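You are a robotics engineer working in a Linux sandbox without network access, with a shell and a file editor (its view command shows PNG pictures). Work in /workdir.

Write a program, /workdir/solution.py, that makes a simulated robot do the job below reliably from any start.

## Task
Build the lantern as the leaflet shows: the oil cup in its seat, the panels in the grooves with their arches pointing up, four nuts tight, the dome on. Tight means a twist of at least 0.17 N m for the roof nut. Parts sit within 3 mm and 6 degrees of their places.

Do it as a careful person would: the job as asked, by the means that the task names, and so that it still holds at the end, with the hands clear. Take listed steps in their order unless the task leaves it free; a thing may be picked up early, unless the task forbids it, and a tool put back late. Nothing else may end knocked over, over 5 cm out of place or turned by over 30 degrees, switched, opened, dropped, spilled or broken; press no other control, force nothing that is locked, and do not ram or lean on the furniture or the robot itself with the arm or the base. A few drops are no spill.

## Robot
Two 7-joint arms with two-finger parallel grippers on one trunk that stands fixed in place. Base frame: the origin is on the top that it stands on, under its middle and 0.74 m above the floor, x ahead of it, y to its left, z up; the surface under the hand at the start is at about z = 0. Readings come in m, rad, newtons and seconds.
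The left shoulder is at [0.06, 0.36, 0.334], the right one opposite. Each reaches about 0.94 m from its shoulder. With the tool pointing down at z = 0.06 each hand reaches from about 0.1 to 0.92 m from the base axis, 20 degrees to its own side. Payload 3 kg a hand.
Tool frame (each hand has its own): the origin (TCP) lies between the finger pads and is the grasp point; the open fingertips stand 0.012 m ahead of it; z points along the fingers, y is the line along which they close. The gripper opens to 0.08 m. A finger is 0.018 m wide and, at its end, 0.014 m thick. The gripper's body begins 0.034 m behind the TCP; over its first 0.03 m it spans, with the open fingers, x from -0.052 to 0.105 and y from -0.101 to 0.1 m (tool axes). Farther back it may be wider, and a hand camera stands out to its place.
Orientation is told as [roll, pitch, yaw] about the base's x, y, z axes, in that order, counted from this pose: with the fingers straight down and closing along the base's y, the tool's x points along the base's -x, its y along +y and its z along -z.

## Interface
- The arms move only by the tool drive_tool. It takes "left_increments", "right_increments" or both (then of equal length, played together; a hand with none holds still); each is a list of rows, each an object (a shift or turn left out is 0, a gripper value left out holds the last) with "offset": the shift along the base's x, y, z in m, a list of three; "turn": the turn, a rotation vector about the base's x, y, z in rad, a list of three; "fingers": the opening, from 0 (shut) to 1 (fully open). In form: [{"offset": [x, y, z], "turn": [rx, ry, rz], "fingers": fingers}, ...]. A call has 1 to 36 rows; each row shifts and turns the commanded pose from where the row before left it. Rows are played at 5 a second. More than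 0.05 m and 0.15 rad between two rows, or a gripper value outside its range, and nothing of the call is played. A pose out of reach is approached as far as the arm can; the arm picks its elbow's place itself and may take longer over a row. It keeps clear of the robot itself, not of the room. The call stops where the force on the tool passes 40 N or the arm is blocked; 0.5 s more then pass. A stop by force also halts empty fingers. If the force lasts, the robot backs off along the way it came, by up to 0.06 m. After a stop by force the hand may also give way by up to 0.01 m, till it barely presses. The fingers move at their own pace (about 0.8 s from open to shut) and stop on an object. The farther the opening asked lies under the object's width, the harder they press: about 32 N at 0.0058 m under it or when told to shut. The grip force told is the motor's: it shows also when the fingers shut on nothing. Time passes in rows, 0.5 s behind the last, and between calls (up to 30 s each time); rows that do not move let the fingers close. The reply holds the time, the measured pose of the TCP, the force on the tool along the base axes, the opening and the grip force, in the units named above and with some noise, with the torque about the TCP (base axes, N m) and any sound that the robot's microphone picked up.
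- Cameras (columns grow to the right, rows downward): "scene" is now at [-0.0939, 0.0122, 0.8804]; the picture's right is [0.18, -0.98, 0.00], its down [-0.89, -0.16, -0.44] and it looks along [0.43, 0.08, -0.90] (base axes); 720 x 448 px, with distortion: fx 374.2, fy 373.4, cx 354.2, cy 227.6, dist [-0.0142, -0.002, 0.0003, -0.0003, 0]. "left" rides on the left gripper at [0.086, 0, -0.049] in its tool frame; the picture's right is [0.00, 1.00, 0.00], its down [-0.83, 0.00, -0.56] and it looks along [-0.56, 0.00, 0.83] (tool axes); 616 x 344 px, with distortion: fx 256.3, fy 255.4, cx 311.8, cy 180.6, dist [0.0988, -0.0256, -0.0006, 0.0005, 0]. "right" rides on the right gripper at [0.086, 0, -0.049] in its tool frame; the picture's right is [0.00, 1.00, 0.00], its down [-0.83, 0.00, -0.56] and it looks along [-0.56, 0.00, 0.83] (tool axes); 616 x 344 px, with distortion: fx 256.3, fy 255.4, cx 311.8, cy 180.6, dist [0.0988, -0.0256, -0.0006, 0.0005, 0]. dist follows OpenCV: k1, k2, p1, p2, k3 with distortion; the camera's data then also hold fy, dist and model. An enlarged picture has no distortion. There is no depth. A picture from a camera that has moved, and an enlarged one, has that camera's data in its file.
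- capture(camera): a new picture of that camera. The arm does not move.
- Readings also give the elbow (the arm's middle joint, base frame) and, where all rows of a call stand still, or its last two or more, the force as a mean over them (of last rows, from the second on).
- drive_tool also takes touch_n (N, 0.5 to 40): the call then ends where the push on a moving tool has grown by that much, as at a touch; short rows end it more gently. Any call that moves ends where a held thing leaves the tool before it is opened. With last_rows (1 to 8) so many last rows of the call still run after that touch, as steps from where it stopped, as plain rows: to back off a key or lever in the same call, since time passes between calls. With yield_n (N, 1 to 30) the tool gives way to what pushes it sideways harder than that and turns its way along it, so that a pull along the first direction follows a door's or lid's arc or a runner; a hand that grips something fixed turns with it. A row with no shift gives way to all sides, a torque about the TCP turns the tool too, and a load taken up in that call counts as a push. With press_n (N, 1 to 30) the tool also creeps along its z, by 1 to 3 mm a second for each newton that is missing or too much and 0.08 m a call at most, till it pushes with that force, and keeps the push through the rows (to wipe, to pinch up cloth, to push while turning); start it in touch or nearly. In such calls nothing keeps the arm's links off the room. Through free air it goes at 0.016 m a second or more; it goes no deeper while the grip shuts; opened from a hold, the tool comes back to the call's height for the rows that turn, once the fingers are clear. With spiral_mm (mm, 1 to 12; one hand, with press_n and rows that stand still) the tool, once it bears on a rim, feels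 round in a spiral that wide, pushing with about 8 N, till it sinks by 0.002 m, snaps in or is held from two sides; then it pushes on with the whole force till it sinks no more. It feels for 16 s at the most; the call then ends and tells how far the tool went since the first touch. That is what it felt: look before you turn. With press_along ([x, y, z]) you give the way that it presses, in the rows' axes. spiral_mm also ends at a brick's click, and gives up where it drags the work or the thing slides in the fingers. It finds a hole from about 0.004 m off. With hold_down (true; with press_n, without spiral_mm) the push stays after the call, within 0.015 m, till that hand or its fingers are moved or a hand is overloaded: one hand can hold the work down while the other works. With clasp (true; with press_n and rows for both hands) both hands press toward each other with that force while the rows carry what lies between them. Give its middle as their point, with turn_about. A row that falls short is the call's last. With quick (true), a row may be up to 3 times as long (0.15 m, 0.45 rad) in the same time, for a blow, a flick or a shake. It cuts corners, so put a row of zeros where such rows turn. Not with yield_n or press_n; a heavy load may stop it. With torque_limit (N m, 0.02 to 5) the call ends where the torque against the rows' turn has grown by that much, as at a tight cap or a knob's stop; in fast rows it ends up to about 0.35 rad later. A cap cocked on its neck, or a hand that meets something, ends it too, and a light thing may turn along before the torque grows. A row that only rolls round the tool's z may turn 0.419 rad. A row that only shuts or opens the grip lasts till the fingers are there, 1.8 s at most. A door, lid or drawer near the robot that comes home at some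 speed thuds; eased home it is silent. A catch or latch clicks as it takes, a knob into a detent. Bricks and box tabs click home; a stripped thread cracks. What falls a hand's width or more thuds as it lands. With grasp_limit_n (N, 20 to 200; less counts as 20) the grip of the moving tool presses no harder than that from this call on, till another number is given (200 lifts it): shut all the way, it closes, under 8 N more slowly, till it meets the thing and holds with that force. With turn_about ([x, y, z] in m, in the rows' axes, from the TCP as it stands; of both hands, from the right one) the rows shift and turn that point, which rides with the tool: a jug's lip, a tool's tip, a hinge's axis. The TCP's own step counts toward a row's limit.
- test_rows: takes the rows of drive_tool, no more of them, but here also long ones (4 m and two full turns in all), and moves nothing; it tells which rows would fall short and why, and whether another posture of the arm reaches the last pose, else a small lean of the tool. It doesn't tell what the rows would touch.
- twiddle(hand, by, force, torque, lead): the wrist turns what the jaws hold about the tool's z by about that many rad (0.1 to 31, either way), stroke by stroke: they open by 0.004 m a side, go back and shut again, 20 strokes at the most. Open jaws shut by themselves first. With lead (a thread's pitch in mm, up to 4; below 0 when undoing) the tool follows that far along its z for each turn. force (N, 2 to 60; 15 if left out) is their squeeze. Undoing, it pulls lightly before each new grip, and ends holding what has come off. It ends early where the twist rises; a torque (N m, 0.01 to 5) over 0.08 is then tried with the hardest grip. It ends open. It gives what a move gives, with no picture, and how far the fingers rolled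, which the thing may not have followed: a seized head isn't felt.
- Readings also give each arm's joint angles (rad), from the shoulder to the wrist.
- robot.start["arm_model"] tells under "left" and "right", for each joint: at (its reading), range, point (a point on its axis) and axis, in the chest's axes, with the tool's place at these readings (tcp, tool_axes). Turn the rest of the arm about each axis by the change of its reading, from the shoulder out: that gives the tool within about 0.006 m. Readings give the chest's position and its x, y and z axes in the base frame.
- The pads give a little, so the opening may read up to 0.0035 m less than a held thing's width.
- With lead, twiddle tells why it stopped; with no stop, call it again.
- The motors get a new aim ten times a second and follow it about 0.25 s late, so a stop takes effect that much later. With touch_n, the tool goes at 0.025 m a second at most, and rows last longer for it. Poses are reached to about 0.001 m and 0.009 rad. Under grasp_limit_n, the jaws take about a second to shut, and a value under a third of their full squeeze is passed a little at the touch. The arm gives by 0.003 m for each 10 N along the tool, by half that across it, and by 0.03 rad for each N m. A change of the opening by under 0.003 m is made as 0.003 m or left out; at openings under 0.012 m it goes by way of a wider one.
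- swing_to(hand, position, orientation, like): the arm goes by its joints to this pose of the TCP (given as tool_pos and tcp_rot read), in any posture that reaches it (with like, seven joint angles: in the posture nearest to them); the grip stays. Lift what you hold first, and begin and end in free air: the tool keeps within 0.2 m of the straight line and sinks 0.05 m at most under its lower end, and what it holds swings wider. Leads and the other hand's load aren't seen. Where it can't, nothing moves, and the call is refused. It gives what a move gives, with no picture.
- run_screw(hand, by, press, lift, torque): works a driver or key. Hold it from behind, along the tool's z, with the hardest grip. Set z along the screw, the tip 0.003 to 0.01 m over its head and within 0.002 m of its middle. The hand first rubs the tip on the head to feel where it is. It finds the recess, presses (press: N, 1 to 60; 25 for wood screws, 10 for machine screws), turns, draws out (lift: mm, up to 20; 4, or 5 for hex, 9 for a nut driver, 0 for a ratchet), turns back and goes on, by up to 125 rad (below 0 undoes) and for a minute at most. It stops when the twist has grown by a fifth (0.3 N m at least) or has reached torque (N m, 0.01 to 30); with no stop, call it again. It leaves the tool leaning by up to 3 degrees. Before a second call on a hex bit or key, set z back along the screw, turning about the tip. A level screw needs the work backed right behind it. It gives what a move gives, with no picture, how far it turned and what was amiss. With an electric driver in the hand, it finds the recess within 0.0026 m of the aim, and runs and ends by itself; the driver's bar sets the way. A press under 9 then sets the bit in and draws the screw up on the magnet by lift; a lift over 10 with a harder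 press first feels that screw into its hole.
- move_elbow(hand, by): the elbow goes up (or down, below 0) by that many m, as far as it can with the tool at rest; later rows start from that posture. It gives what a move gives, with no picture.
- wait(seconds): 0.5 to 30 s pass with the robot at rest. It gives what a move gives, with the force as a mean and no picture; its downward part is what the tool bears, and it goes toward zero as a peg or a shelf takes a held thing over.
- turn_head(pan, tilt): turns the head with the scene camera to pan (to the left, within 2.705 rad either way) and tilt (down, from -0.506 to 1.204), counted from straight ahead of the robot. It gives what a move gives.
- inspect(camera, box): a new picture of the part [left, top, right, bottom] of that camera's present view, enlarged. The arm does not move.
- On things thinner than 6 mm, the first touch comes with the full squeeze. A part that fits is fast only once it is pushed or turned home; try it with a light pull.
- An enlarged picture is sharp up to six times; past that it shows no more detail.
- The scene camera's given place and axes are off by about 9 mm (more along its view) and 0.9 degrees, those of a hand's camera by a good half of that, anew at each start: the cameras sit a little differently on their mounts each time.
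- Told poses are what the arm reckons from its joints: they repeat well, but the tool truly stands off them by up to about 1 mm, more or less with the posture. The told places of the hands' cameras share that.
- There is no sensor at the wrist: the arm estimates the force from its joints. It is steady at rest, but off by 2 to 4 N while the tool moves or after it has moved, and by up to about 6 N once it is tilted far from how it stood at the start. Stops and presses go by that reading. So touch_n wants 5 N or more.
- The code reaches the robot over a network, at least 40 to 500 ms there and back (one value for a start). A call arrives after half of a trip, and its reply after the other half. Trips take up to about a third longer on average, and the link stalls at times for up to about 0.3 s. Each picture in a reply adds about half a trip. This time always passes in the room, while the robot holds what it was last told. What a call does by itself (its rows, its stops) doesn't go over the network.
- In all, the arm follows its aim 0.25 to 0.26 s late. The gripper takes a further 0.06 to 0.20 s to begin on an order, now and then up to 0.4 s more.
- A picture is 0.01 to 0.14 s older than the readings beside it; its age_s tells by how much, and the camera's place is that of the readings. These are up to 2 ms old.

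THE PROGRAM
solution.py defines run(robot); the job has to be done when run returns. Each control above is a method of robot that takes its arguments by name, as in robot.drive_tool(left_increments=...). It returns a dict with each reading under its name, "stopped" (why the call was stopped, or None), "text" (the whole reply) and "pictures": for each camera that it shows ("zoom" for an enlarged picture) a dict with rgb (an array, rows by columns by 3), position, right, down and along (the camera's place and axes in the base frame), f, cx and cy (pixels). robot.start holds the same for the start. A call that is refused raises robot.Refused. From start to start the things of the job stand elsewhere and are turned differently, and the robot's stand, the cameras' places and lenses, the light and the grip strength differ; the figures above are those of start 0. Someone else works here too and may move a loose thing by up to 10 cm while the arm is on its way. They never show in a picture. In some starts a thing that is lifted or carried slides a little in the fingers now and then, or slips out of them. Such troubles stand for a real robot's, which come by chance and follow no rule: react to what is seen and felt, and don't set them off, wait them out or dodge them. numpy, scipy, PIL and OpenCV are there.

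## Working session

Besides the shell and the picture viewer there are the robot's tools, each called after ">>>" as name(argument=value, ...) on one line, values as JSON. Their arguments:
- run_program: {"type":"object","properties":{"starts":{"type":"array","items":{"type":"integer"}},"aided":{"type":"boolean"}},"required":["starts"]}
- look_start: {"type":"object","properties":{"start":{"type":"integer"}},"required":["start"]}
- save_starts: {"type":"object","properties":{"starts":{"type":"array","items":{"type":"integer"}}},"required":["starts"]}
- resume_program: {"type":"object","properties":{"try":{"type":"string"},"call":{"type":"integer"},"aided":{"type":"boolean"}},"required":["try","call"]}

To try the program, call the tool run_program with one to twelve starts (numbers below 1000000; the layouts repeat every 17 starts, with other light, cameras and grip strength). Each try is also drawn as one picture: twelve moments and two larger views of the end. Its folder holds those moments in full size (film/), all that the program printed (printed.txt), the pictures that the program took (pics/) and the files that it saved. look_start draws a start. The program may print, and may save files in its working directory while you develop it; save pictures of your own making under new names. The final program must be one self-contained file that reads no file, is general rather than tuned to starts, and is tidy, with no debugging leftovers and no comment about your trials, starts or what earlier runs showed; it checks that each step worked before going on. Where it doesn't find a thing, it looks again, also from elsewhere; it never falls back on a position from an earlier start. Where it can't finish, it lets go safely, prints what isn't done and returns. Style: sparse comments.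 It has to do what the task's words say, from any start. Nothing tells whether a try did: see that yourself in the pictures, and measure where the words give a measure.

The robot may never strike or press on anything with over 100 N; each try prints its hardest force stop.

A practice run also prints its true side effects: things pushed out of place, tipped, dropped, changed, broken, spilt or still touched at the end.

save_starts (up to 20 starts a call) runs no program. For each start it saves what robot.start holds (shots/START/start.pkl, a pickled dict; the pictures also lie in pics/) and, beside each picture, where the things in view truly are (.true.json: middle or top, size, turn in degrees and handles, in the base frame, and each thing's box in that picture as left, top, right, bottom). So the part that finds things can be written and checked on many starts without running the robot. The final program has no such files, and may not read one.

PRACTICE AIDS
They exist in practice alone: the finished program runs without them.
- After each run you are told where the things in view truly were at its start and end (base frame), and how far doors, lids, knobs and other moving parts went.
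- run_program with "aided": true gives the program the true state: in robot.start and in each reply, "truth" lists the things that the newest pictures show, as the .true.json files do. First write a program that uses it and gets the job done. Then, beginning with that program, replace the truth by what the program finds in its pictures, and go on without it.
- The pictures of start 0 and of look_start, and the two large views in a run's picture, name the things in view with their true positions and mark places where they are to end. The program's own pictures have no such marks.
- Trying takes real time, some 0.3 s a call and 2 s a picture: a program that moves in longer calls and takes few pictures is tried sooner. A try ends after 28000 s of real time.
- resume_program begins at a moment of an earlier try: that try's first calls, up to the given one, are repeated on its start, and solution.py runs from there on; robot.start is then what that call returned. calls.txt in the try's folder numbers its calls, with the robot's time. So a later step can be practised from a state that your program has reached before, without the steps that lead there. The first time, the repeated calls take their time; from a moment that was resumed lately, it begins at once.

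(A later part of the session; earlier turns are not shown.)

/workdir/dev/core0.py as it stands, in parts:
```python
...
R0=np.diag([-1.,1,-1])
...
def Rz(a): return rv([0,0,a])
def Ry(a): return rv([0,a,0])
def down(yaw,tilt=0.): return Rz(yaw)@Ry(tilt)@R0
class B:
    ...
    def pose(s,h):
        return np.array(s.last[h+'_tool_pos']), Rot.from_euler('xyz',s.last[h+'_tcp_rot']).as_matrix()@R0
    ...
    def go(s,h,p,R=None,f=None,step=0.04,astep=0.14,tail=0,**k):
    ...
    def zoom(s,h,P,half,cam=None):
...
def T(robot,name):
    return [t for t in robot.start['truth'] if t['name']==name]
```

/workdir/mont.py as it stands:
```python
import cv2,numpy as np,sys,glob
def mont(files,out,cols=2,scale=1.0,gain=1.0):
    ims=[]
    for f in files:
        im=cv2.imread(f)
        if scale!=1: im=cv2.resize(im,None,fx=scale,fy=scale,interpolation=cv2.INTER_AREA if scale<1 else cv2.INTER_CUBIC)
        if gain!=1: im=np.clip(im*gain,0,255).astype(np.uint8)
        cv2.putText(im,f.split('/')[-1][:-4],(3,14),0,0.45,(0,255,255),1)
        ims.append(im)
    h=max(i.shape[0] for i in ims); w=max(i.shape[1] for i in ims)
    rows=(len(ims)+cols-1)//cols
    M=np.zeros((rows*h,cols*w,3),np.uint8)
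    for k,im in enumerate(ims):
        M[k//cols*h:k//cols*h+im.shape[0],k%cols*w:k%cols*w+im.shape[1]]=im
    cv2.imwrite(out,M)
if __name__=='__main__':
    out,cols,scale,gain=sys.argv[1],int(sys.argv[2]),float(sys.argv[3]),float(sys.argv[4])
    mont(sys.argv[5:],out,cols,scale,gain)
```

View /workdir/v/a.png

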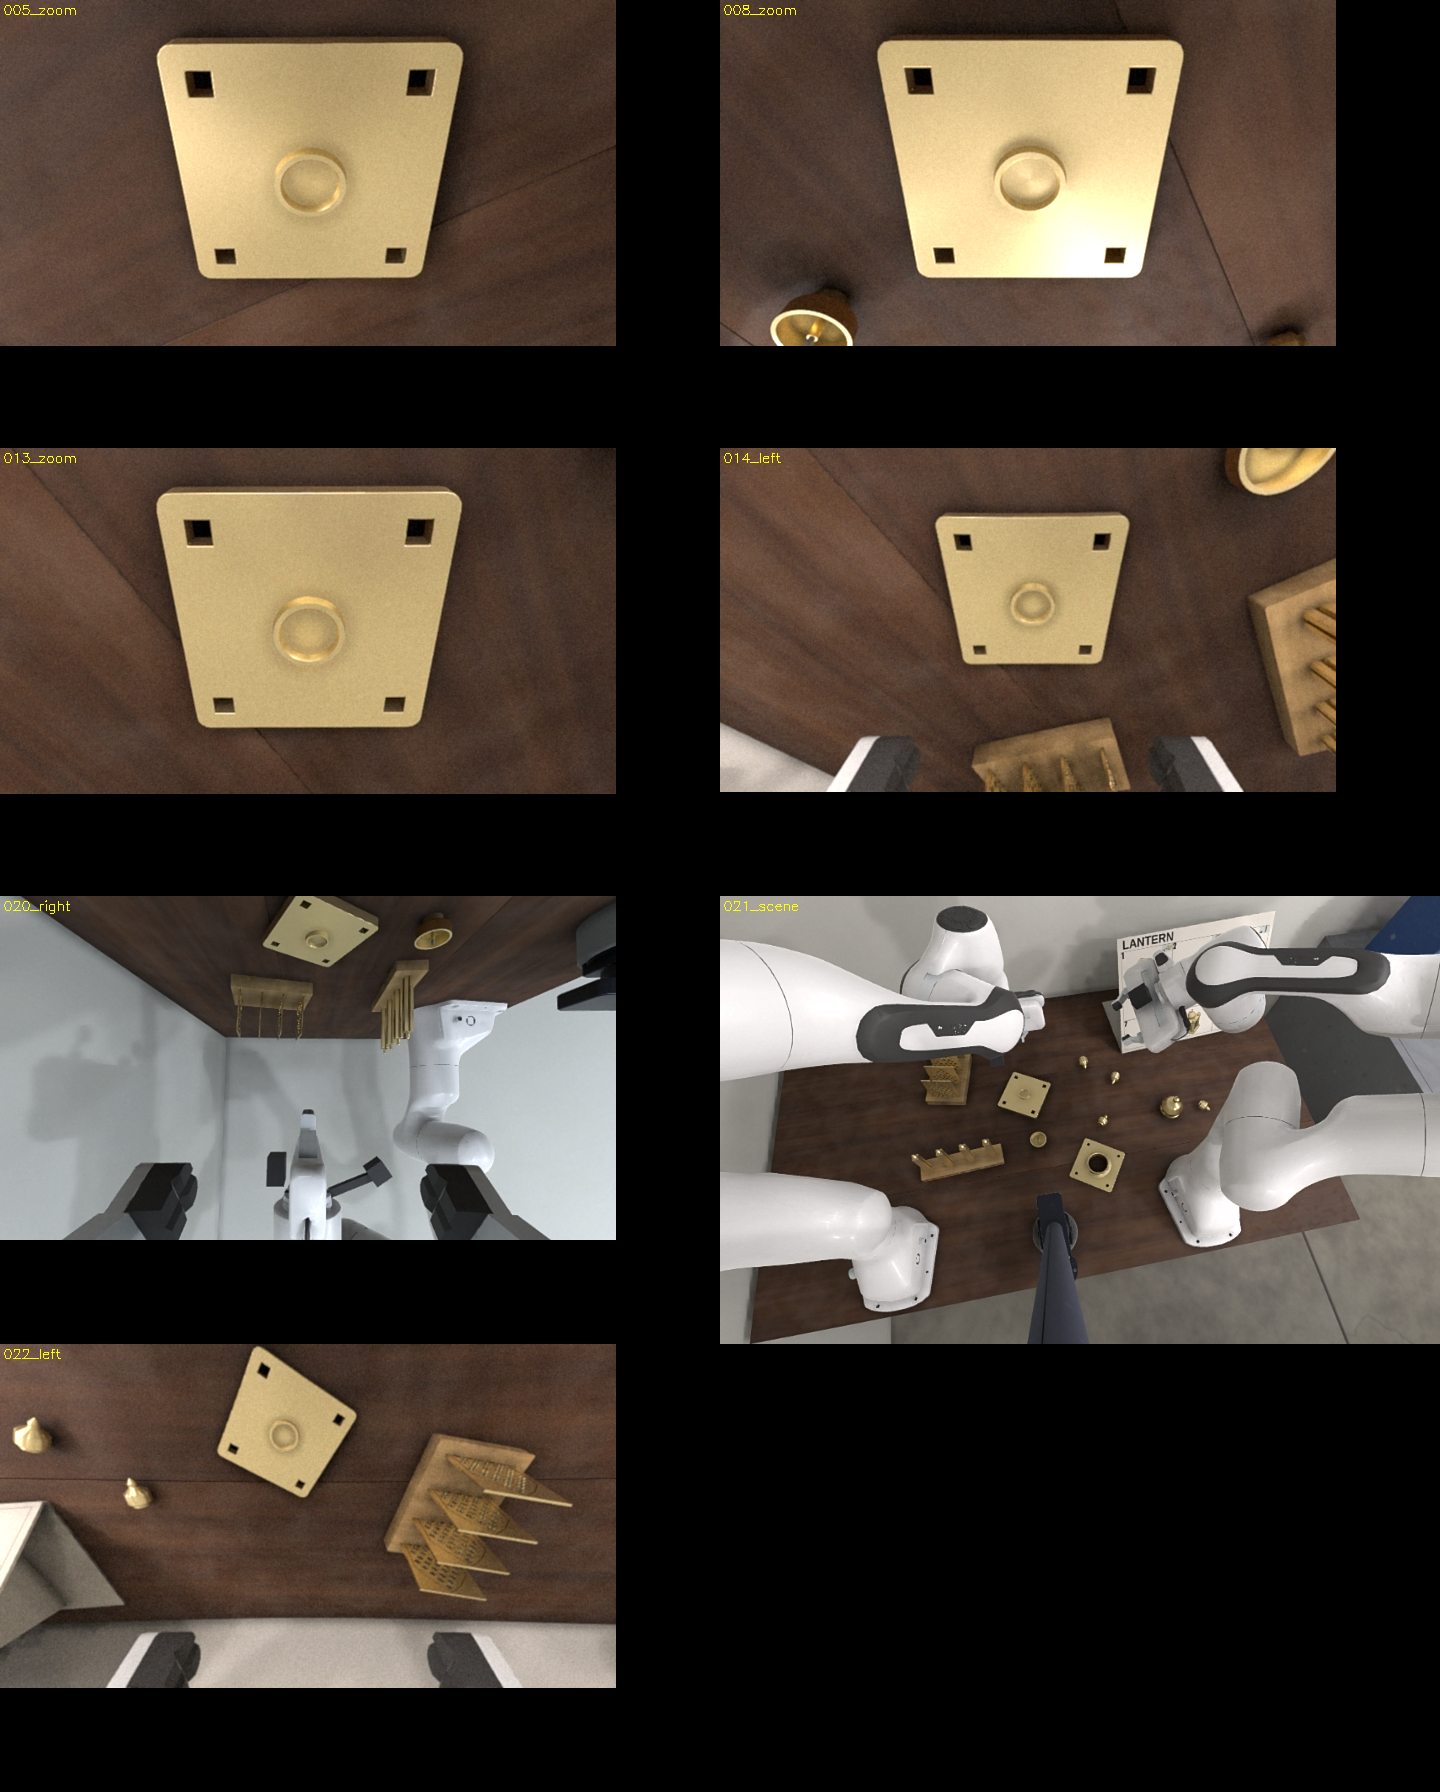

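```bash
cd /workdir; python3 -c "
import json,pickle,numpy as np,collections
allp=collections.defaultdict(list)
for i in range(17):
    s=pickle.load(open(f'shots/{i}/start.pkl','rb'))
    seen={}
    for c in ['scene','left','right']:
        for t in json.load(open(f'shots/{i}/pics/000_{c}.true.json'))['things']:
            seen[(t['name'],tuple(t['centre']))]=t
    for t in seen.values(): allp[t['name']].append(t['centre'][:2]+[t['yaw'],t['tilt']]+t['size'])
    if i>10:
        print(i,[(t['name'].split()[-1],t['centre'][:2],t['yaw']) for t in seen.values() if t['name'] not in ('pierced panel','grooved post')])
np.set_printoptions(precision=3,suppress=True)
for k,v in allp.items():
    v=np.array(v); print(k,len(v),v.min(0),v.max(0))
"
python3 -c "
import cv2,numpy as np
ims=[cv2.resize(cv2.imread(f'/workdir/shots/{i}/pics/000_scene.png'),None,fx=.66,fy=.66,interpolation=cv2.INTER_AREA) for i in range(6,17)]
ims.append(ims[0]*0)
cv2.imwrite('/workdir/v/a.png',np.vstack([np.hstack(ims[j*3:j*3+3]) for j in range(4)]))
"
```

```text
11 [('base', [0.45, 0.021], -126.0), ('cup', [0.26, -0.09], -122.0), ('roof', [0.464, -0.188], -85.0), ('dome', [0.355, -0.403], 165.0), ('nut', [0.211, -0.325], 178.0), ('nut', [0.312, -0.186], -77.0), ('nut', [0.348, -0.278], 53.0), ('nut', [0.166, -0.064], -168.0)]
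12 [('base', [0.29, 0.02], -161.0), ('cup', [0.455, -0.103], 20.0), ('roof', [0.295, -0.197], -91.0), ('dome', [0.312, -0.366], -36.0), ('nut', [0.397, -0.292], -127.0), ('nut', [0.444, -0.194], 118.0), ('nut', [0.34, -0.416], -99.0), ('nut', [0.452, -0.329], -81.0)]
13 [('base', [0.359, 0.181], -32.0), ('cup', [0.479, 0.23], 138.0), ('roof', [0.364, -0.06], 153.0), ('dome', [0.425, -0.213], -88.0), ('nut', [0.17, 0.121], 11.0), ('nut', [0.164, -0.047], 74.0), ('nut', [0.564, 0.21], -165.0), ('nut', [0.241, 0.2], 162.0)]
14 [('base', [0.183, -0.181], -144.0), ('cup', [0.434, -0.272], 2.0), ('roof', [0.479, -0.1], -152.0), ('dome', [0.478, -0.358], 13.0), ('nut', [0.641, -0.202], 175.0), ('nut', [0.354, -0.248], 54.0), ('nut', [0.343, -0.165], 12.0), ('nut', [0.334, -0.51], 137.0)]
15 [('base', [0.293, 0.132], 10.0), ('cup', [0.248, -0.086], 48.0), ('roof', [0.435, -0.057], 77.0), ('dome', [0.415, -0.308], 165.0), ('nut', [0.329, -0.168], 11.0), ('nut', [0.399, -0.205], -77.0), ('nut', [0.433, 0.16], 38.0), ('nut', [0.474, -0.234], 74.0)]
16 [('base', [0.353, 0.045], 124.0), ('cup', [0.407, -0.168], -78.0), ('roof', [0.538, -0.058], 65.0), ('dome', [0.288, -0.184], 146.0), ('nut', [0.214, 0.012], -11.0), ('nut', [0.215, -0.039], 172.0), ('nut', [0.261, -0.349], 117.0), ('nut', [0.384, -0.225], 160.0)]
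lantern base 17 [   0.183   -0.268 -177.       0.       0.11     0.11     0.018] [  0.611   0.323 178.      0.      0.11    0.11    0.018]
oil cup 17 [   0.184   -0.42  -167.       0.       0.04     0.04     0.026] [  0.565   0.23  143.      0.      0.04    0.04    0.026]
lantern roof 17 [   0.147   -0.197 -173.       0.       0.11     0.11     0.018] [  0.596   0.092 153.      0.      0.11    0.11    0.018]
grooved post 61 [   0.134    0.036 -125.       0.       0.014    0.014    0.115] [  0.295   0.533 -78.      0.      0.014   0.014   0.115]
pierced panel 68 [   0.302    0.051 -117.       2.       0.074    0.002    0.091] [  0.618   0.542 -58.      2.      0.074   0.002   0.091]
lantern dome 17 [   0.147   -0.507 -172.       0.       0.057    0.057    0.078] [  0.533   0.173 165.      0.      0.057   0.057   0.078]
roof nut 68 [   0.087   -0.51  -176.      93.       0.025    0.025    0.033] [  0.641   0.273 178.     93.      0.025   0.025   0.033]
panel rack 2 [   0.369    0.419 -117.       0.       0.1      0.15     0.022] [  0.374   0.516 -58.      0.      0.1     0.15    0.022]
post rack 1 [  0.22    0.526 -80.      0.      0.2     0.05    0.016] [  0.22    0.526 -80.      0.      0.2     0.05    0.016]
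lantern leaflet 2 [  0.573  -0.238 -92.      0.      0.42    0.193   0.265] [  0.622  -0.124 -88.      0.      0.42    0.193   0.265]
```

View /workdir/v/a.png

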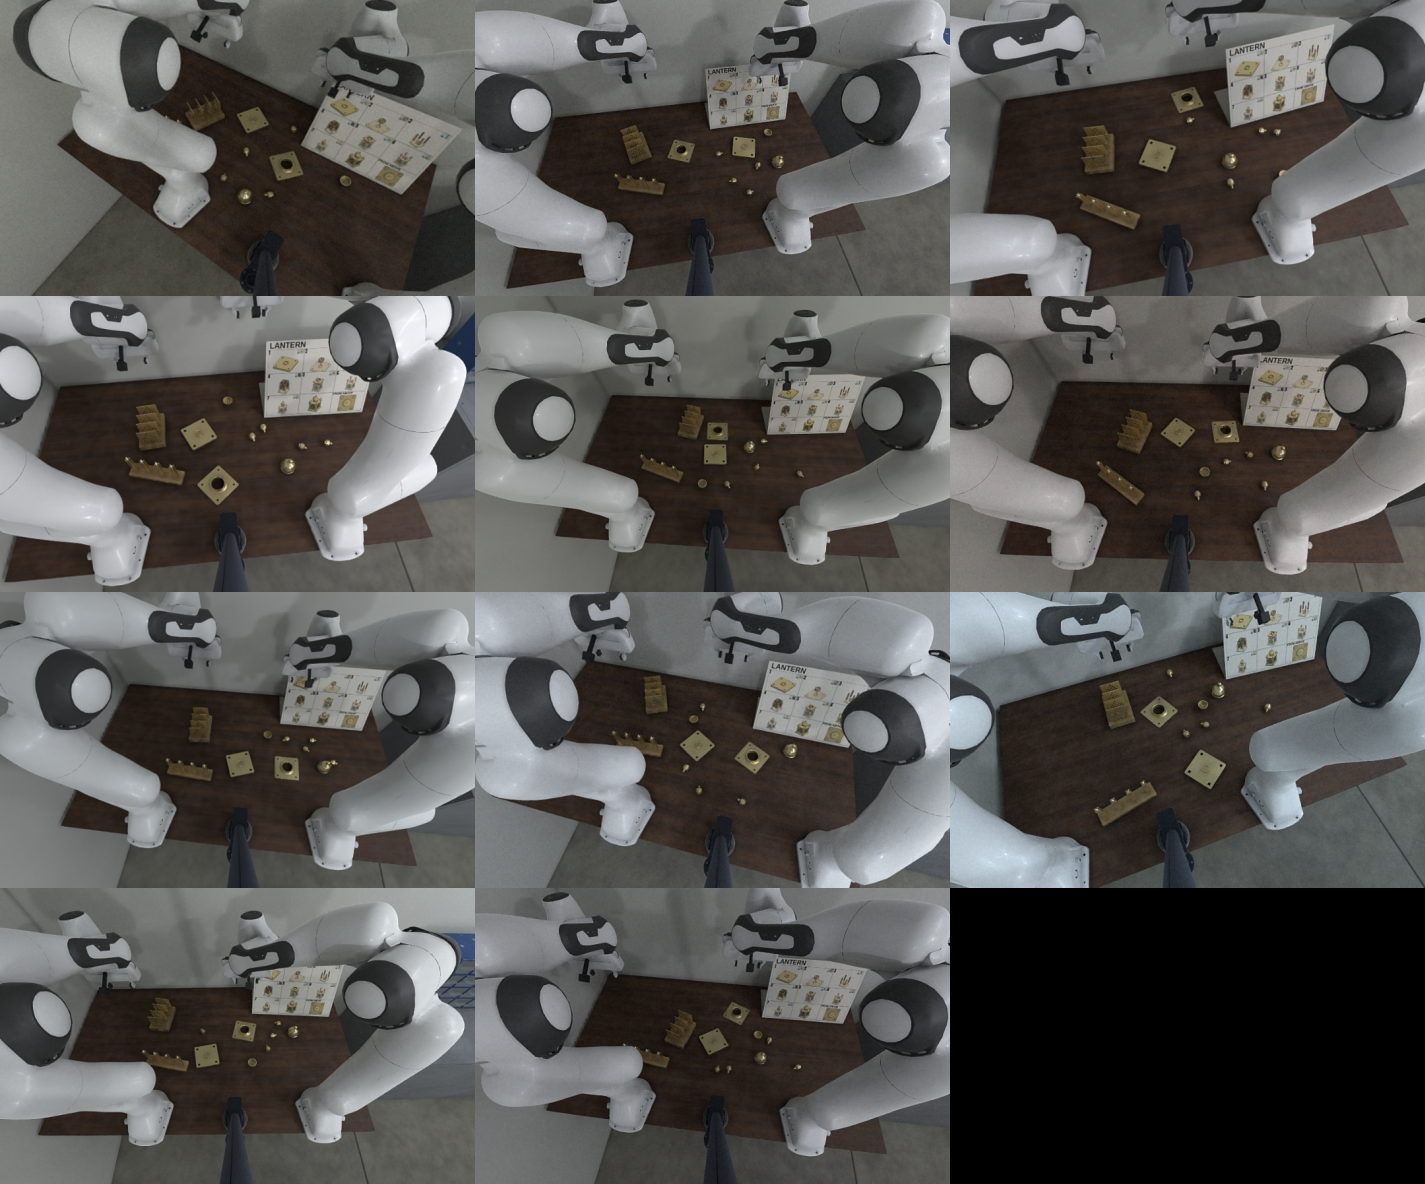

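```bash
cd /workdir; cat > dev/e2.py <<'EOF'
import pickle
def run(robot):
    b=B(robot); out={}
    def z(name,h,P,half):
        r=b.zoom(h,P,half); out[name]=dict(r['pictures']['zoom'],pose=b.pose(h))
    def aim(h,P,dist,yaw,tilt=0.):
        R=down(np.radians(yaw),np.radians(tilt))
        p=np.array(P)-R@(np.array([.086,0,-.049])+dist*np.array([-.562,0,.827]))
        r=b.go(h,p,R); return r
    C=lambda n,i=0: np.array(T(robot,n)[i]['centre'])
    b.go('right',[0.40,-0.35,0.33])
    base=C('lantern base')
    for k,(yaw,d,tl) in enumerate([(-30,.17,0),(-120,.17,0),(-75,.15,25),(-30,.17,-15),(15,.15,30),(60,.17,0)]):
        aim('left',base,d,yaw,tl); z(f'Lbase{k}','left',base,0.075)
    b.go('left',[.37,.05,.25],down(0))
    P=C('grooved post',3)+[0,0,.045]
    for k,(yaw,d,tl) in enumerate([(3,.11,25),(-87,.11,25),(-87,.12,-15),(-132,.12,-10)]):
        aim('left',P,d,yaw,tl); z(f'Lpost{k}','left',P,0.016)
    b.go('left',[.37,.15,.25],down(0))
    P=C('pierced panel',0)+[0,0,.01]
    for k,(yaw,d,tl) in enumerate([(-11,.15,-15),(-101,.17,0)]):
        aim('left',P,d,yaw,tl); z(f'Lpanel{k}','left',P,0.055)
    b.go('left',[.45,.2,.25],down(0))
    P=C('pierced panel',3)+[0,0,.01]
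    b.go('left',[.5,.2,.25],down(np.radians(-100)))
    aim('left',P,.17,-150,0); z('Lpanel2','left',P,0.055)
    b.go('left',[.5,.2,.25],down(np.radians(-70)))
    b.go('left',[.45,.42,.3],down(0))
    for k,(yaw,d,tl) in enumerate([(-30,.17,0),(-120,.17,0),(15,.15,30),(60,.17,0)]):
        aim('right',base+[0,0,.0],d,yaw,tl); z(f'Rbase{k}','right',base,0.075)
    b.go('right',[.35,-.1,.25],down(0))
    P=C('lantern roof')
    for k,(yaw,d,tl) in enumerate([(147,.16,25),(147,.16,-15)]):
        aim('right',P,d,yaw,tl); z(f'Rroof{k}','right',P,0.075)
    P=C('oil cup')
    for k,(yaw,d,tl) in enumerate([(100,.12,20),(100,.14,-25)]):
        aim('right',P,d,yaw,tl); z(f'Rcup{k}','right',P,0.028)
    b.go('right',[.35,-.15,.2],down(0.5))
    P=C('roof nut',1)
    for k,(yaw,d,tl) in enumerate([(58,.12,25),(-32,.13,-25)]):
        aim('right',P,d,yaw,tl); z(f'Rnut{k}','right',P,0.022)
    b.go('right',[.35,-.3,.2],down(0.5))
    P=C('lantern dome')
    b.go('right',[.3,-.3,.2],down(-1.5))
    aim('right',P,.17,-90,-28); z('Rdome0','right',P,0.05)
    b.go('right',[.38,-.25,.25],down(0))
    b.go('left',[0.38,0.05,0.25],down(0))
    b.go('right',[0.38,-0.22,0.25],Rz(np.pi/2)@Ry(-1.15)@R0)
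    z('hand_side','right',[.36,.05,.29],.08); out['hand_side']['lpose']=b.pose('left')
    b.go('left',[0.38,0.05,0.25],down(-np.pi/2),f=0.3)
    z('hand_front','right',[.38,.05,.29],.075); out['hand_front']['lpose']=b.pose('left')
    b.go('left',[0.38,0.05,0.25],down(0),f=0.3)
    b.go('left',[0.38,0.05,0.25],down(np.pi/2),f=0.3)
    z('hand_back','right',[.38,.05,.29],.075); out['hand_back']['lpose']=b.pose('left')
    pickle.dump(out,open('views.pkl','wb'))
EOF
cat dev/core0.py dev/e2.py > solution.py
```

```text
(no output)
```

>>> run_program(starts=[2], aided=true)

```text
start 2: the program ran to its end; ended at 112 s after 68 calls; force stops 0; side effects: none; picture: runs/004_start2/film.png
truly, at the start (base frame, m): lantern base middle [0.37, 0.021, 0.009], turned -120.0 degrees; oil cup middle [0.232, 0.004, 0.013], turned -139.0 degrees; lantern roof middle [0.147, -0.131, 0.009], turned 147.0 degrees; grooved post middle [0.207, 0.276, 0.064], turned -87.0 degrees; pierced panel middle [0.399, 0.226, 0.052], turned -101.0 degrees; grooved post middle [0.21, 0.224, 0.064], turned -87.0 degrees; pierced panel middle [0.438, 0.219, 0.052], turned -101.0 degrees; grooved post middle [0.213, 0.172, 0.064], turned -87.0 degrees; pierced panel middle [0.478, 0.211, 0.052], turned -101.0 degrees; grooved post middle [0.215, 0.12, 0.064], turned -87.0 degrees; pierced panel middle [0.517, 0.203, 0.052], turned -101.0 degrees; lantern dome middle [0.261, -0.355, 0.039], turned 115.0 degrees; roof nut middle [0.439, -0.155, 0.012], turned -175.0 degrees; roof nut middle [0.375, -0.227, 0.012], turned 148.0 degrees; roof nut middle [0.25, -0.445, 0.012], turned -139.0 degrees; roof nut middle [0.259, -0.171, 0.012], turned -44.0 degrees
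truly, at the end (base frame, m): lantern base middle [0.44, -0.005, 0.009], turned -119.0 degrees; oil cup middle [0.232, 0.004, 0.013], turned -139.0 degrees; lantern roof middle [0.147, -0.131, 0.009], turned 147.0 degrees; grooved post middle [0.207, 0.276, 0.064], turned -87.0 degrees; pierced panel middle [0.399, 0.226, 0.052], turned -101.0 degrees; grooved post middle [0.21, 0.224, 0.064], turned -87.0 degrees; pierced panel middle [0.438, 0.219, 0.052], turned -101.0 degrees; grooved post middle [0.213, 0.172, 0.064], turned -87.0 degrees; pierced panel middle [0.478, 0.211, 0.052], turned -101.0 degrees; grooved post middle [0.215, 0.12, 0.064], turned -87.0 degrees; pierced panel middle [0.517, 0.203, 0.052], turned -101.0 degrees; lantern dome middle [0.261, -0.355, 0.039], turned 115.0 degrees; roof nut middle [0.439, -0.155, 0.012], turned -175.0 degrees; roof nut middle [0.375, -0.227, 0.012], turned 148.0 degrees; roof nut middle [0.259, -0.171, 0.012], turned -44.0 degrees; panel rack middle [0.456, 0.215, 0.011], turned -101.0 degrees
```

```bash
cd /workdir; ls runs/004_start2; cat runs/004_start2/printed.txt; cat > pk.py <<'EOF'
import pickle,sys,cv2,numpy as np,os
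from mont import mont
def dump(f,d='v/p'):
    os.makedirs(d,exist_ok=True)
    V=pickle.load(open(f,'rb'))
    for k,v in V.items():
        if isinstance(v,dict) and 'rgb' in v: cv2.imwrite(f'{d}/{k}.png',v['rgb'][...,::-1])
    return V
if __name__=='__main__': print(list(dump(sys.argv[1])))
EOF
python3 pk.py $(find . -name views.pkl | head -1); python3 mont.py v/a.png 3 0.6 1 v/p/?base*.png;  python3 mont.py v/b.png 2 1 1 v/p/Lpost* v/p/Lpanel*
```

```text
calls.txt
film
film.png
pics
printed.txt
solution.py
views.pkl
['Lbase0', 'Lbase1', 'Lbase2', 'Lbase3', 'Lbase4', 'Lbase5', 'Lpost0', 'Lpost1', 'Lpost2', 'Lpost3', 'Lpanel0', 'Lpanel1', 'Lpanel2', 'Rbase0', 'Rbase1', 'Rbase2', 'Rbase3', 'Rroof0', 'Rroof1', 'Rcup0', 'Rcup1', 'Rnut0', 'Rnut1', 'Rdome0', 'hand_side', 'hand_front', 'hand_back']
```

View /workdir/v/a.png

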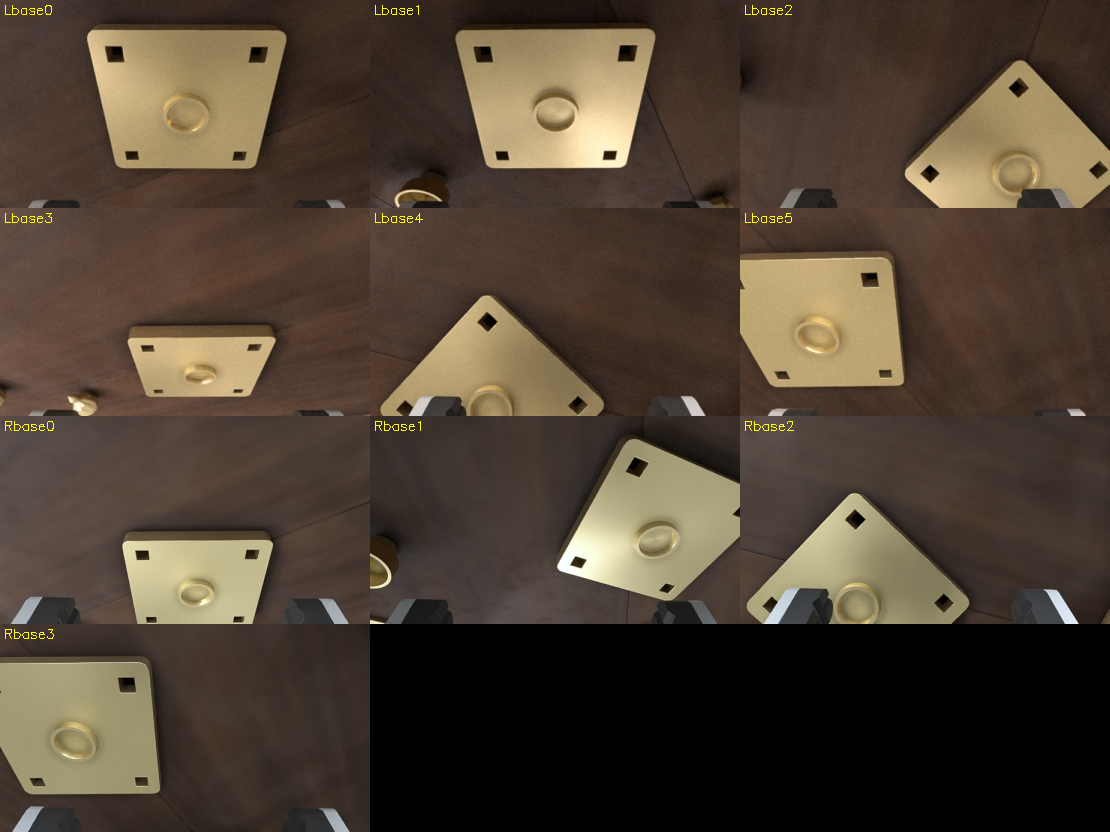

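View /workdir/v/b.png

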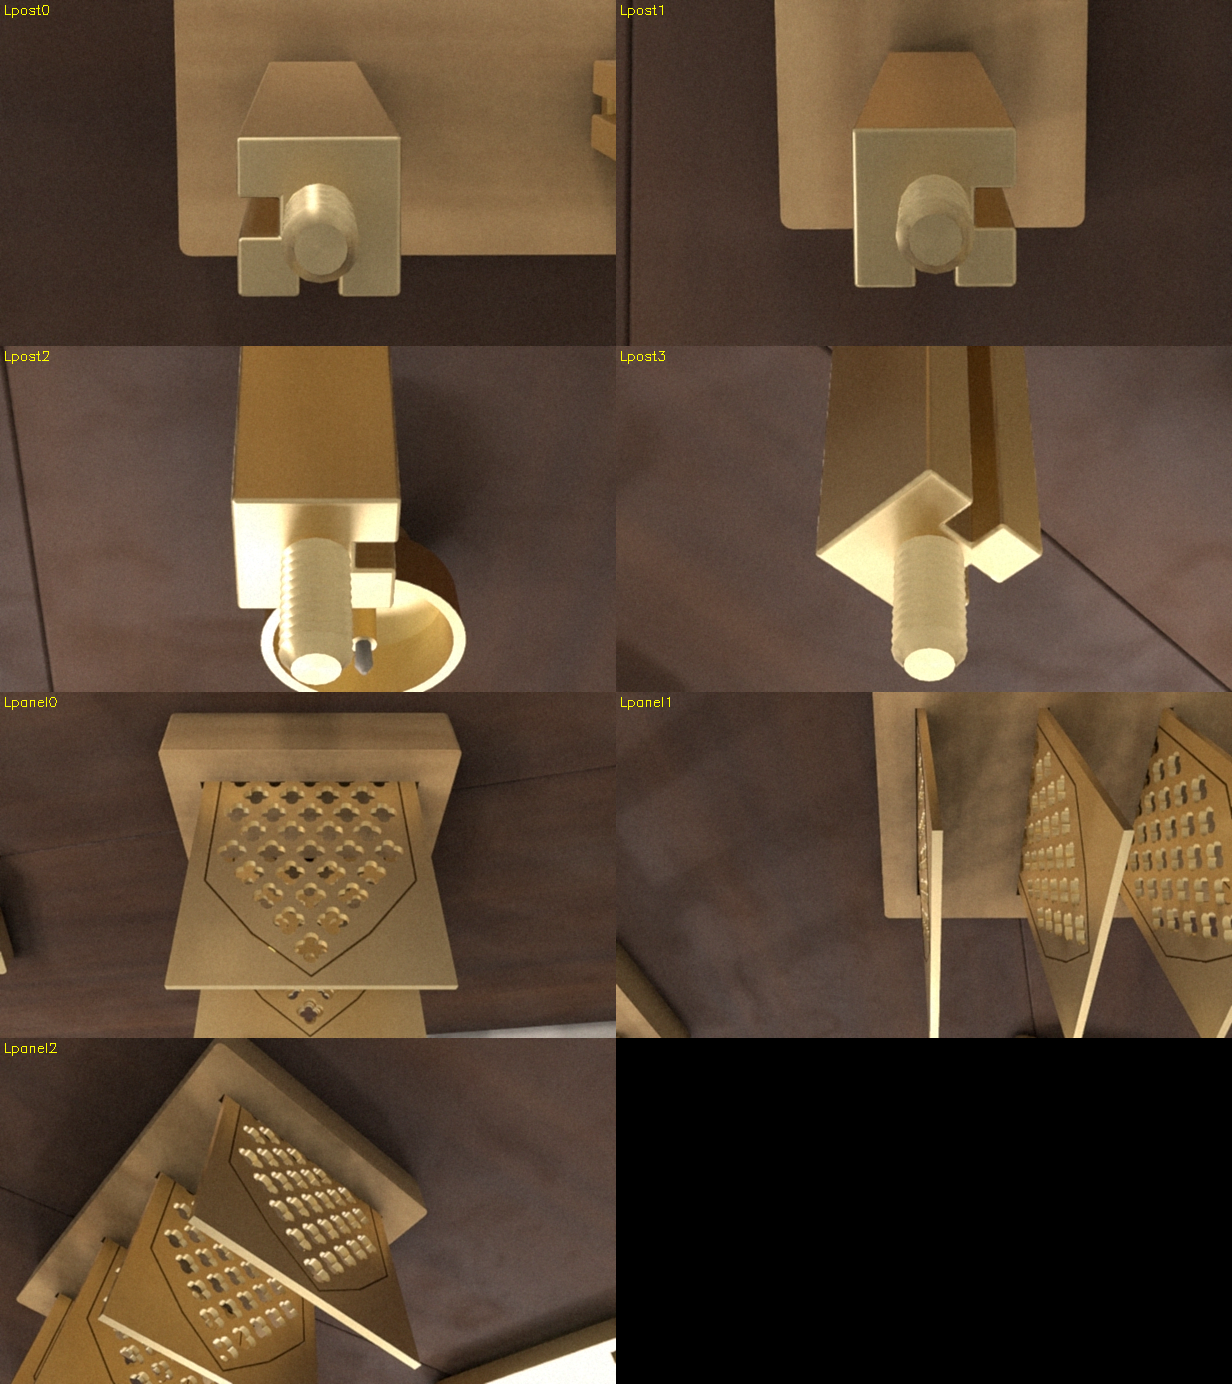

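```bash
cd /workdir; python3 mont.py v/a.png 2 1 1 v/p/Rroof* v/p/Rcup* v/p/Rnut* v/p/Rdome* v/p/hand_*
```

```text
(no output)
```

View /workdir/v/a.png

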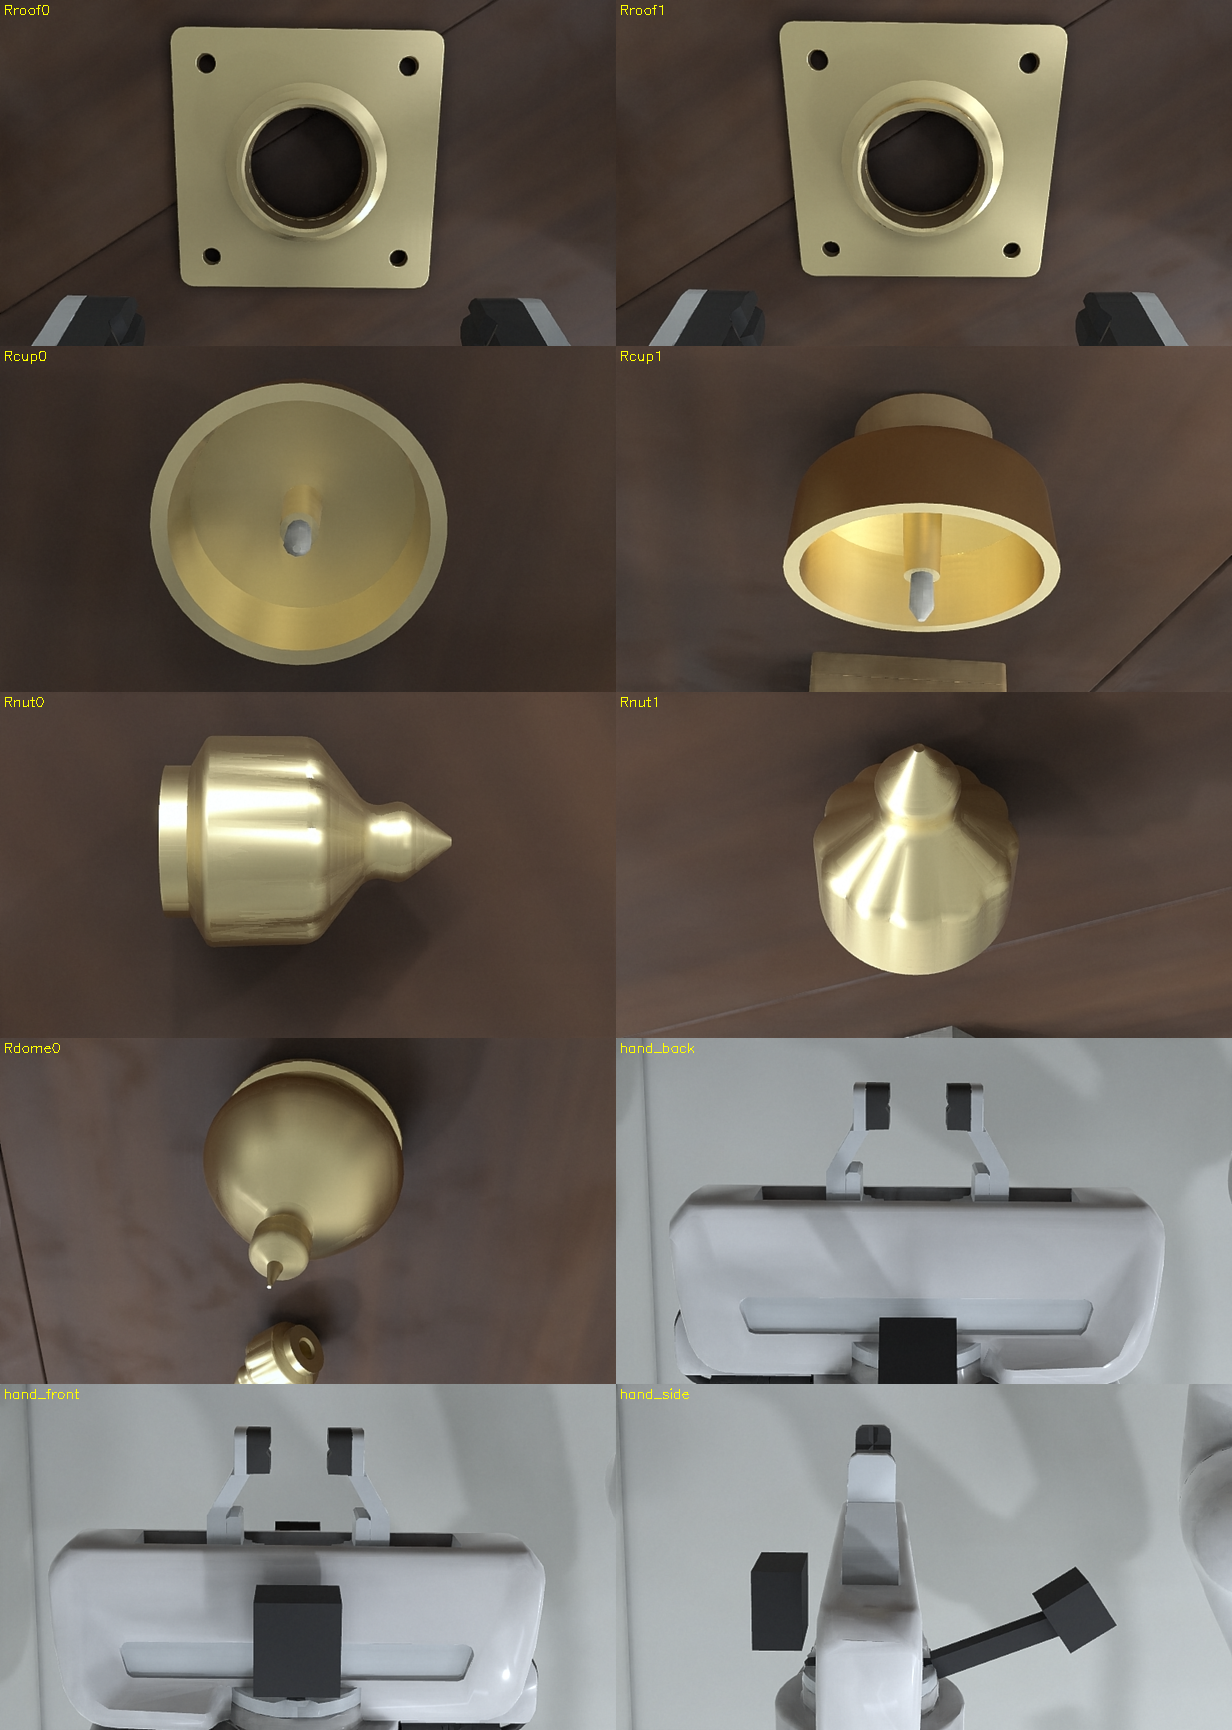

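```bash
cd /workdir; cat > dev/vis0.py <<'EOF'
import numpy as np, cv2, pickle
from scipy.spatial.transform import Rotation as Rot
from scipy.optimize import least_squares
from scipy.ndimage import map_coordinates
def rv(v): return Rot.from_rotvec(v).as_matrix()
def Rz(a): return rv([0,0,a])
class View:
    def __init__(s,pic,fix=np.zeros(6)):
        s.pic=pic; s.rgb=pic['rgb']; s.f=np.array([pic['f'],pic.get('fy',pic['f'])]); s.c=np.array([pic['cx'],pic['cy']])
        s.dist=np.array(pic.get('dist',np.zeros(5)))
        s.R0=Rot.from_matrix(np.column_stack([pic['right'],pic['down'],pic['along']])).as_matrix(); s.p0=np.array(pic['position'])
        s.img=cv2.GaussianBlur(s.rgb.astype(np.float32),(0,0),0.7); s.set(fix)
    def set(s,fix):
        s.R=s.R0@rv(fix[3:6]); s.p=s.p0+s.R0@fix[:3]; return s
    def proj(s,P):
        q=(np.asarray(P)-s.p)@s.R; x=q[...,:2]/q[...,2:]
        r2=(x**2).sum(-1,keepdims=True); x=x*(1+s.dist[0]*r2+s.dist[1]*r2*r2)
        return x*s.f+s.c
    def ray(s,uv):
        x=(np.asarray(uv,float)-s.c)/s.f; y=x
        for _ in range(6):
            r2=(y**2).sum(-1,keepdims=True); y=x/(1+s.dist[0]*r2+s.dist[1]*r2*r2)
        return np.concatenate([y,np.ones_like(y[...,:1])],-1)@s.R.T
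    def at(s,uv,z):
        d=s.ray(uv); return s.p+d*((z-s.p[2])/d[...,2:])
def seg(a,b,n):
    a,b=np.array(a,float),np.array(b,float); t=(np.arange(n)[:,None]+.5)/n
    return a+(b-a)*t,np.tile((b-a)/np.linalg.norm(b-a),(n,1))
def circ(c,r,n):
    a=np.arange(n)*2*np.pi/n; z=0*a
    return np.array(c)+r*np.c_[np.cos(a),np.sin(a),z],np.c_[-np.sin(a),np.cos(a),z]
def cat(L): return np.vstack([l[0] for l in L]),np.vstack([l[1] for l in L])
def square(c,h,n,inset):
    L=[]
    for k in range(4):
        R=Rz(k*np.pi/2); L.append(seg(c+R@[h,-h+inset,0],c+R@[h,h-inset,0],n))
    return cat(L)
def find_edges(v,P,T,w,pol=0):
    uv=v.proj(P); t=v.proj(P+1e-4*T)-uv; t/=np.linalg.norm(t,axis=1,keepdims=True); n=np.c_[t[:,1],-t[:,0]]
    s=np.arange(-w-1,w+1.01,.5)
    prof=0
    for o in(-1,0,1):
        g=(uv[:,None]+n[:,None]*s[None,:,None]+t[:,None]*o).astype(np.float32)
        prof=prof+cv2.remap(v.img,g[...,0],g[...,1],cv2.INTER_LINEAR)/3
    d=prof[:,2:]-prof[:,:-2]; g=np.linalg.norm(d,axis=2); s=s[1:-1]
    k=np.argmax(g[:,1:-1],1)+1; i=np.arange(len(k))
    a,b,c=g[i,k-1],g[i,k],g[i,k+1]; off=s[k]+.5*np.clip(.5*(a-c)/np.minimum(a-2*b+c,-1e-6),-1,1)
    H,W=v.rgb.shape[:2]
    ok=(b>6)&(b>=a)&(b>=c)&(uv[:,0]>3)&(uv[:,0]<W-4)&(uv[:,1]>3)&(uv[:,1]<H-4)
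    return uv+n*off[:,None],n,ok
def draw(v,P,scale=2,col=(255,0,0),im=None):
    if im is None: im=cv2.resize(v.rgb,None,fx=scale,fy=scale,interpolation=cv2.INTER_CUBIC)
    for u in v.proj(P):
        if np.all(np.abs(u)<5000): cv2.circle(im,tuple(((u+.5)*scale*16-8).astype(int)),14,col,-1,cv2.LINE_AA,4)
    return im
def save(im,f): cv2.imwrite(f,im[...,::-1])
EOF
cat > dev/m1.py <<'EOF'
from vis0 import *
np.set_printoptions(precision=3,suppress=True,linewidth=150)
V=pickle.load(open('../runs/004_start2/views.pkl','rb'))
names=[f'Lbase{i}' for i in range(6)]+[f'Rbase{i}' for i in range(4)]
vs=[View(V[n]) for n in names]
def model(d):
    half,hp,hh,z=d
    L=[square(np.array([0,0,z]),half,24,.008)]
    for k in range(4): L.append(square(Rz(k*np.pi/2)@[hp,hp,z],hh,4,.001))
    return cat(L)
# x: fixL(6) fixR(6) baseA(3) baseB(3) hp hh z, c0(1)
x=np.r_[np.zeros(12),.37,.021,np.radians(-120),.44,-.005,np.radians(-119),.041,.0045,.012,0,0]
def pts(x,i):
    v=vs[i]; v.set(x[:6] if i<6 else x[6:12]); b=x[12:15] if i<2 else x[15:18]
    v.c=np.array([v.pic['cx'],v.pic['cy']])+x[21:23]*1000
    P,T=model([.055,x[18],x[19],x[20]]); R=Rz(b[2]); return P@R.T+[b[0],b[1],0],T@R.T
for w in (14,10,6,4,3,2,2):
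    obs=[find_edges(vs[i],*pts(x,i),w) for i in range(10)]
    if w>5:
        obs=[(q,n,ok&(np.arange(len(ok))<96)) for q,n,ok in obs]
    def res(y,ret=False):
        r=[(((vs[i].proj(pts(y,i)[0]) if pts(y,i) else 0)-q)*n).sum(1)[ok] for i,(q,n,ok) in enumerate(obs)]
        if ret: return r
        return np.r_[np.concatenate(r),y[:12]*30,(y[18:21]-[.041,.0045,.012])*100,y[21:]*3000]
    x=least_squares(res,x,loss='soft_l1',f_scale=.5,x_scale=1e-3).x
    print(w,x*1000)
print([ (round(np.median(np.abs(r)),2),len(r)) for r in res(x,True)])
ims=[draw(vs[i],pts(x,i)[0]) for i in (0,3)]
save(np.vstack(ims),'../v/a.png'); np.save('fix2.npy',x)
EOF
cd dev; python3 m1.py
```

```text
14 [   -1.995    -3.122     7.667     0.151     8.871   -11.844    -1.017    -0.115     7.226   -17.895    15.106   -17.27    369.953    20.88
 -2080.557   440.004    -4.853 -2061.543    41.        4.5      12.946    -0.188    -0.103]
10 [    0.04     -3.097     7.817     1.296    -3.476     3.28      0.032     0.505     7.661   -14.445     8.102    -4.15    369.851    20.84
 -2099.49    439.531    -6.155 -2078.025    41.        4.5      12.727    -0.023    -0.139]
6 [    0.052    -3.133     7.832     1.083    -3.477     2.939     0.01      0.512     7.648   -14.347     8.274    -4.427   369.864    20.842
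 -2099.42    439.544    -6.125 -2077.682    41.        4.5      12.719    -0.021    -0.155]
4 [   -0.002    -3.22      7.871     1.534    -3.816     2.231    -0.033     1.312     7.393    -8.949     8.047    -4.834   369.853    20.832
 -2098.528   439.64     -6.124 -2077.172    41.019     4.743    12.65     -0.303    -0.477]
3 [    0.002    -3.231     7.88      1.513    -3.773     2.252    -0.035     1.221     7.418    -9.447     8.127    -4.834   369.851    20.837
 -2098.602   439.634    -6.119 -2077.149    41.014     4.747    12.646    -0.274    -0.484]
2 [    0.001    -3.236     7.885     1.56     -3.77      2.195    -0.036     1.208     7.425    -9.448     8.131    -4.878   369.85     20.837
 -2098.518   439.633    -6.114 -2077.078    41.014     4.746    12.642    -0.277    -0.512]
2 [    0.002    -3.235     7.884     1.504    -3.783     2.196    -0.032     1.212     7.425    -9.49      8.112    -4.876   369.851    20.836
 -2098.525   439.633    -6.114 -2077.087    41.015     4.747    12.643    -0.279    -0.485]
[(np.float64(0.26), 160), (np.float64(0.26), 160), (np.float64(0.33), 105), (np.float64(0.14), 160), (np.float64(0.34), 89), (np.float64(0.35), 128), (np.float64(0.38), 127), (np.float64(0.26), 135), (np.float64(0.25), 96), (np.float64(0.28), 125)]
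```

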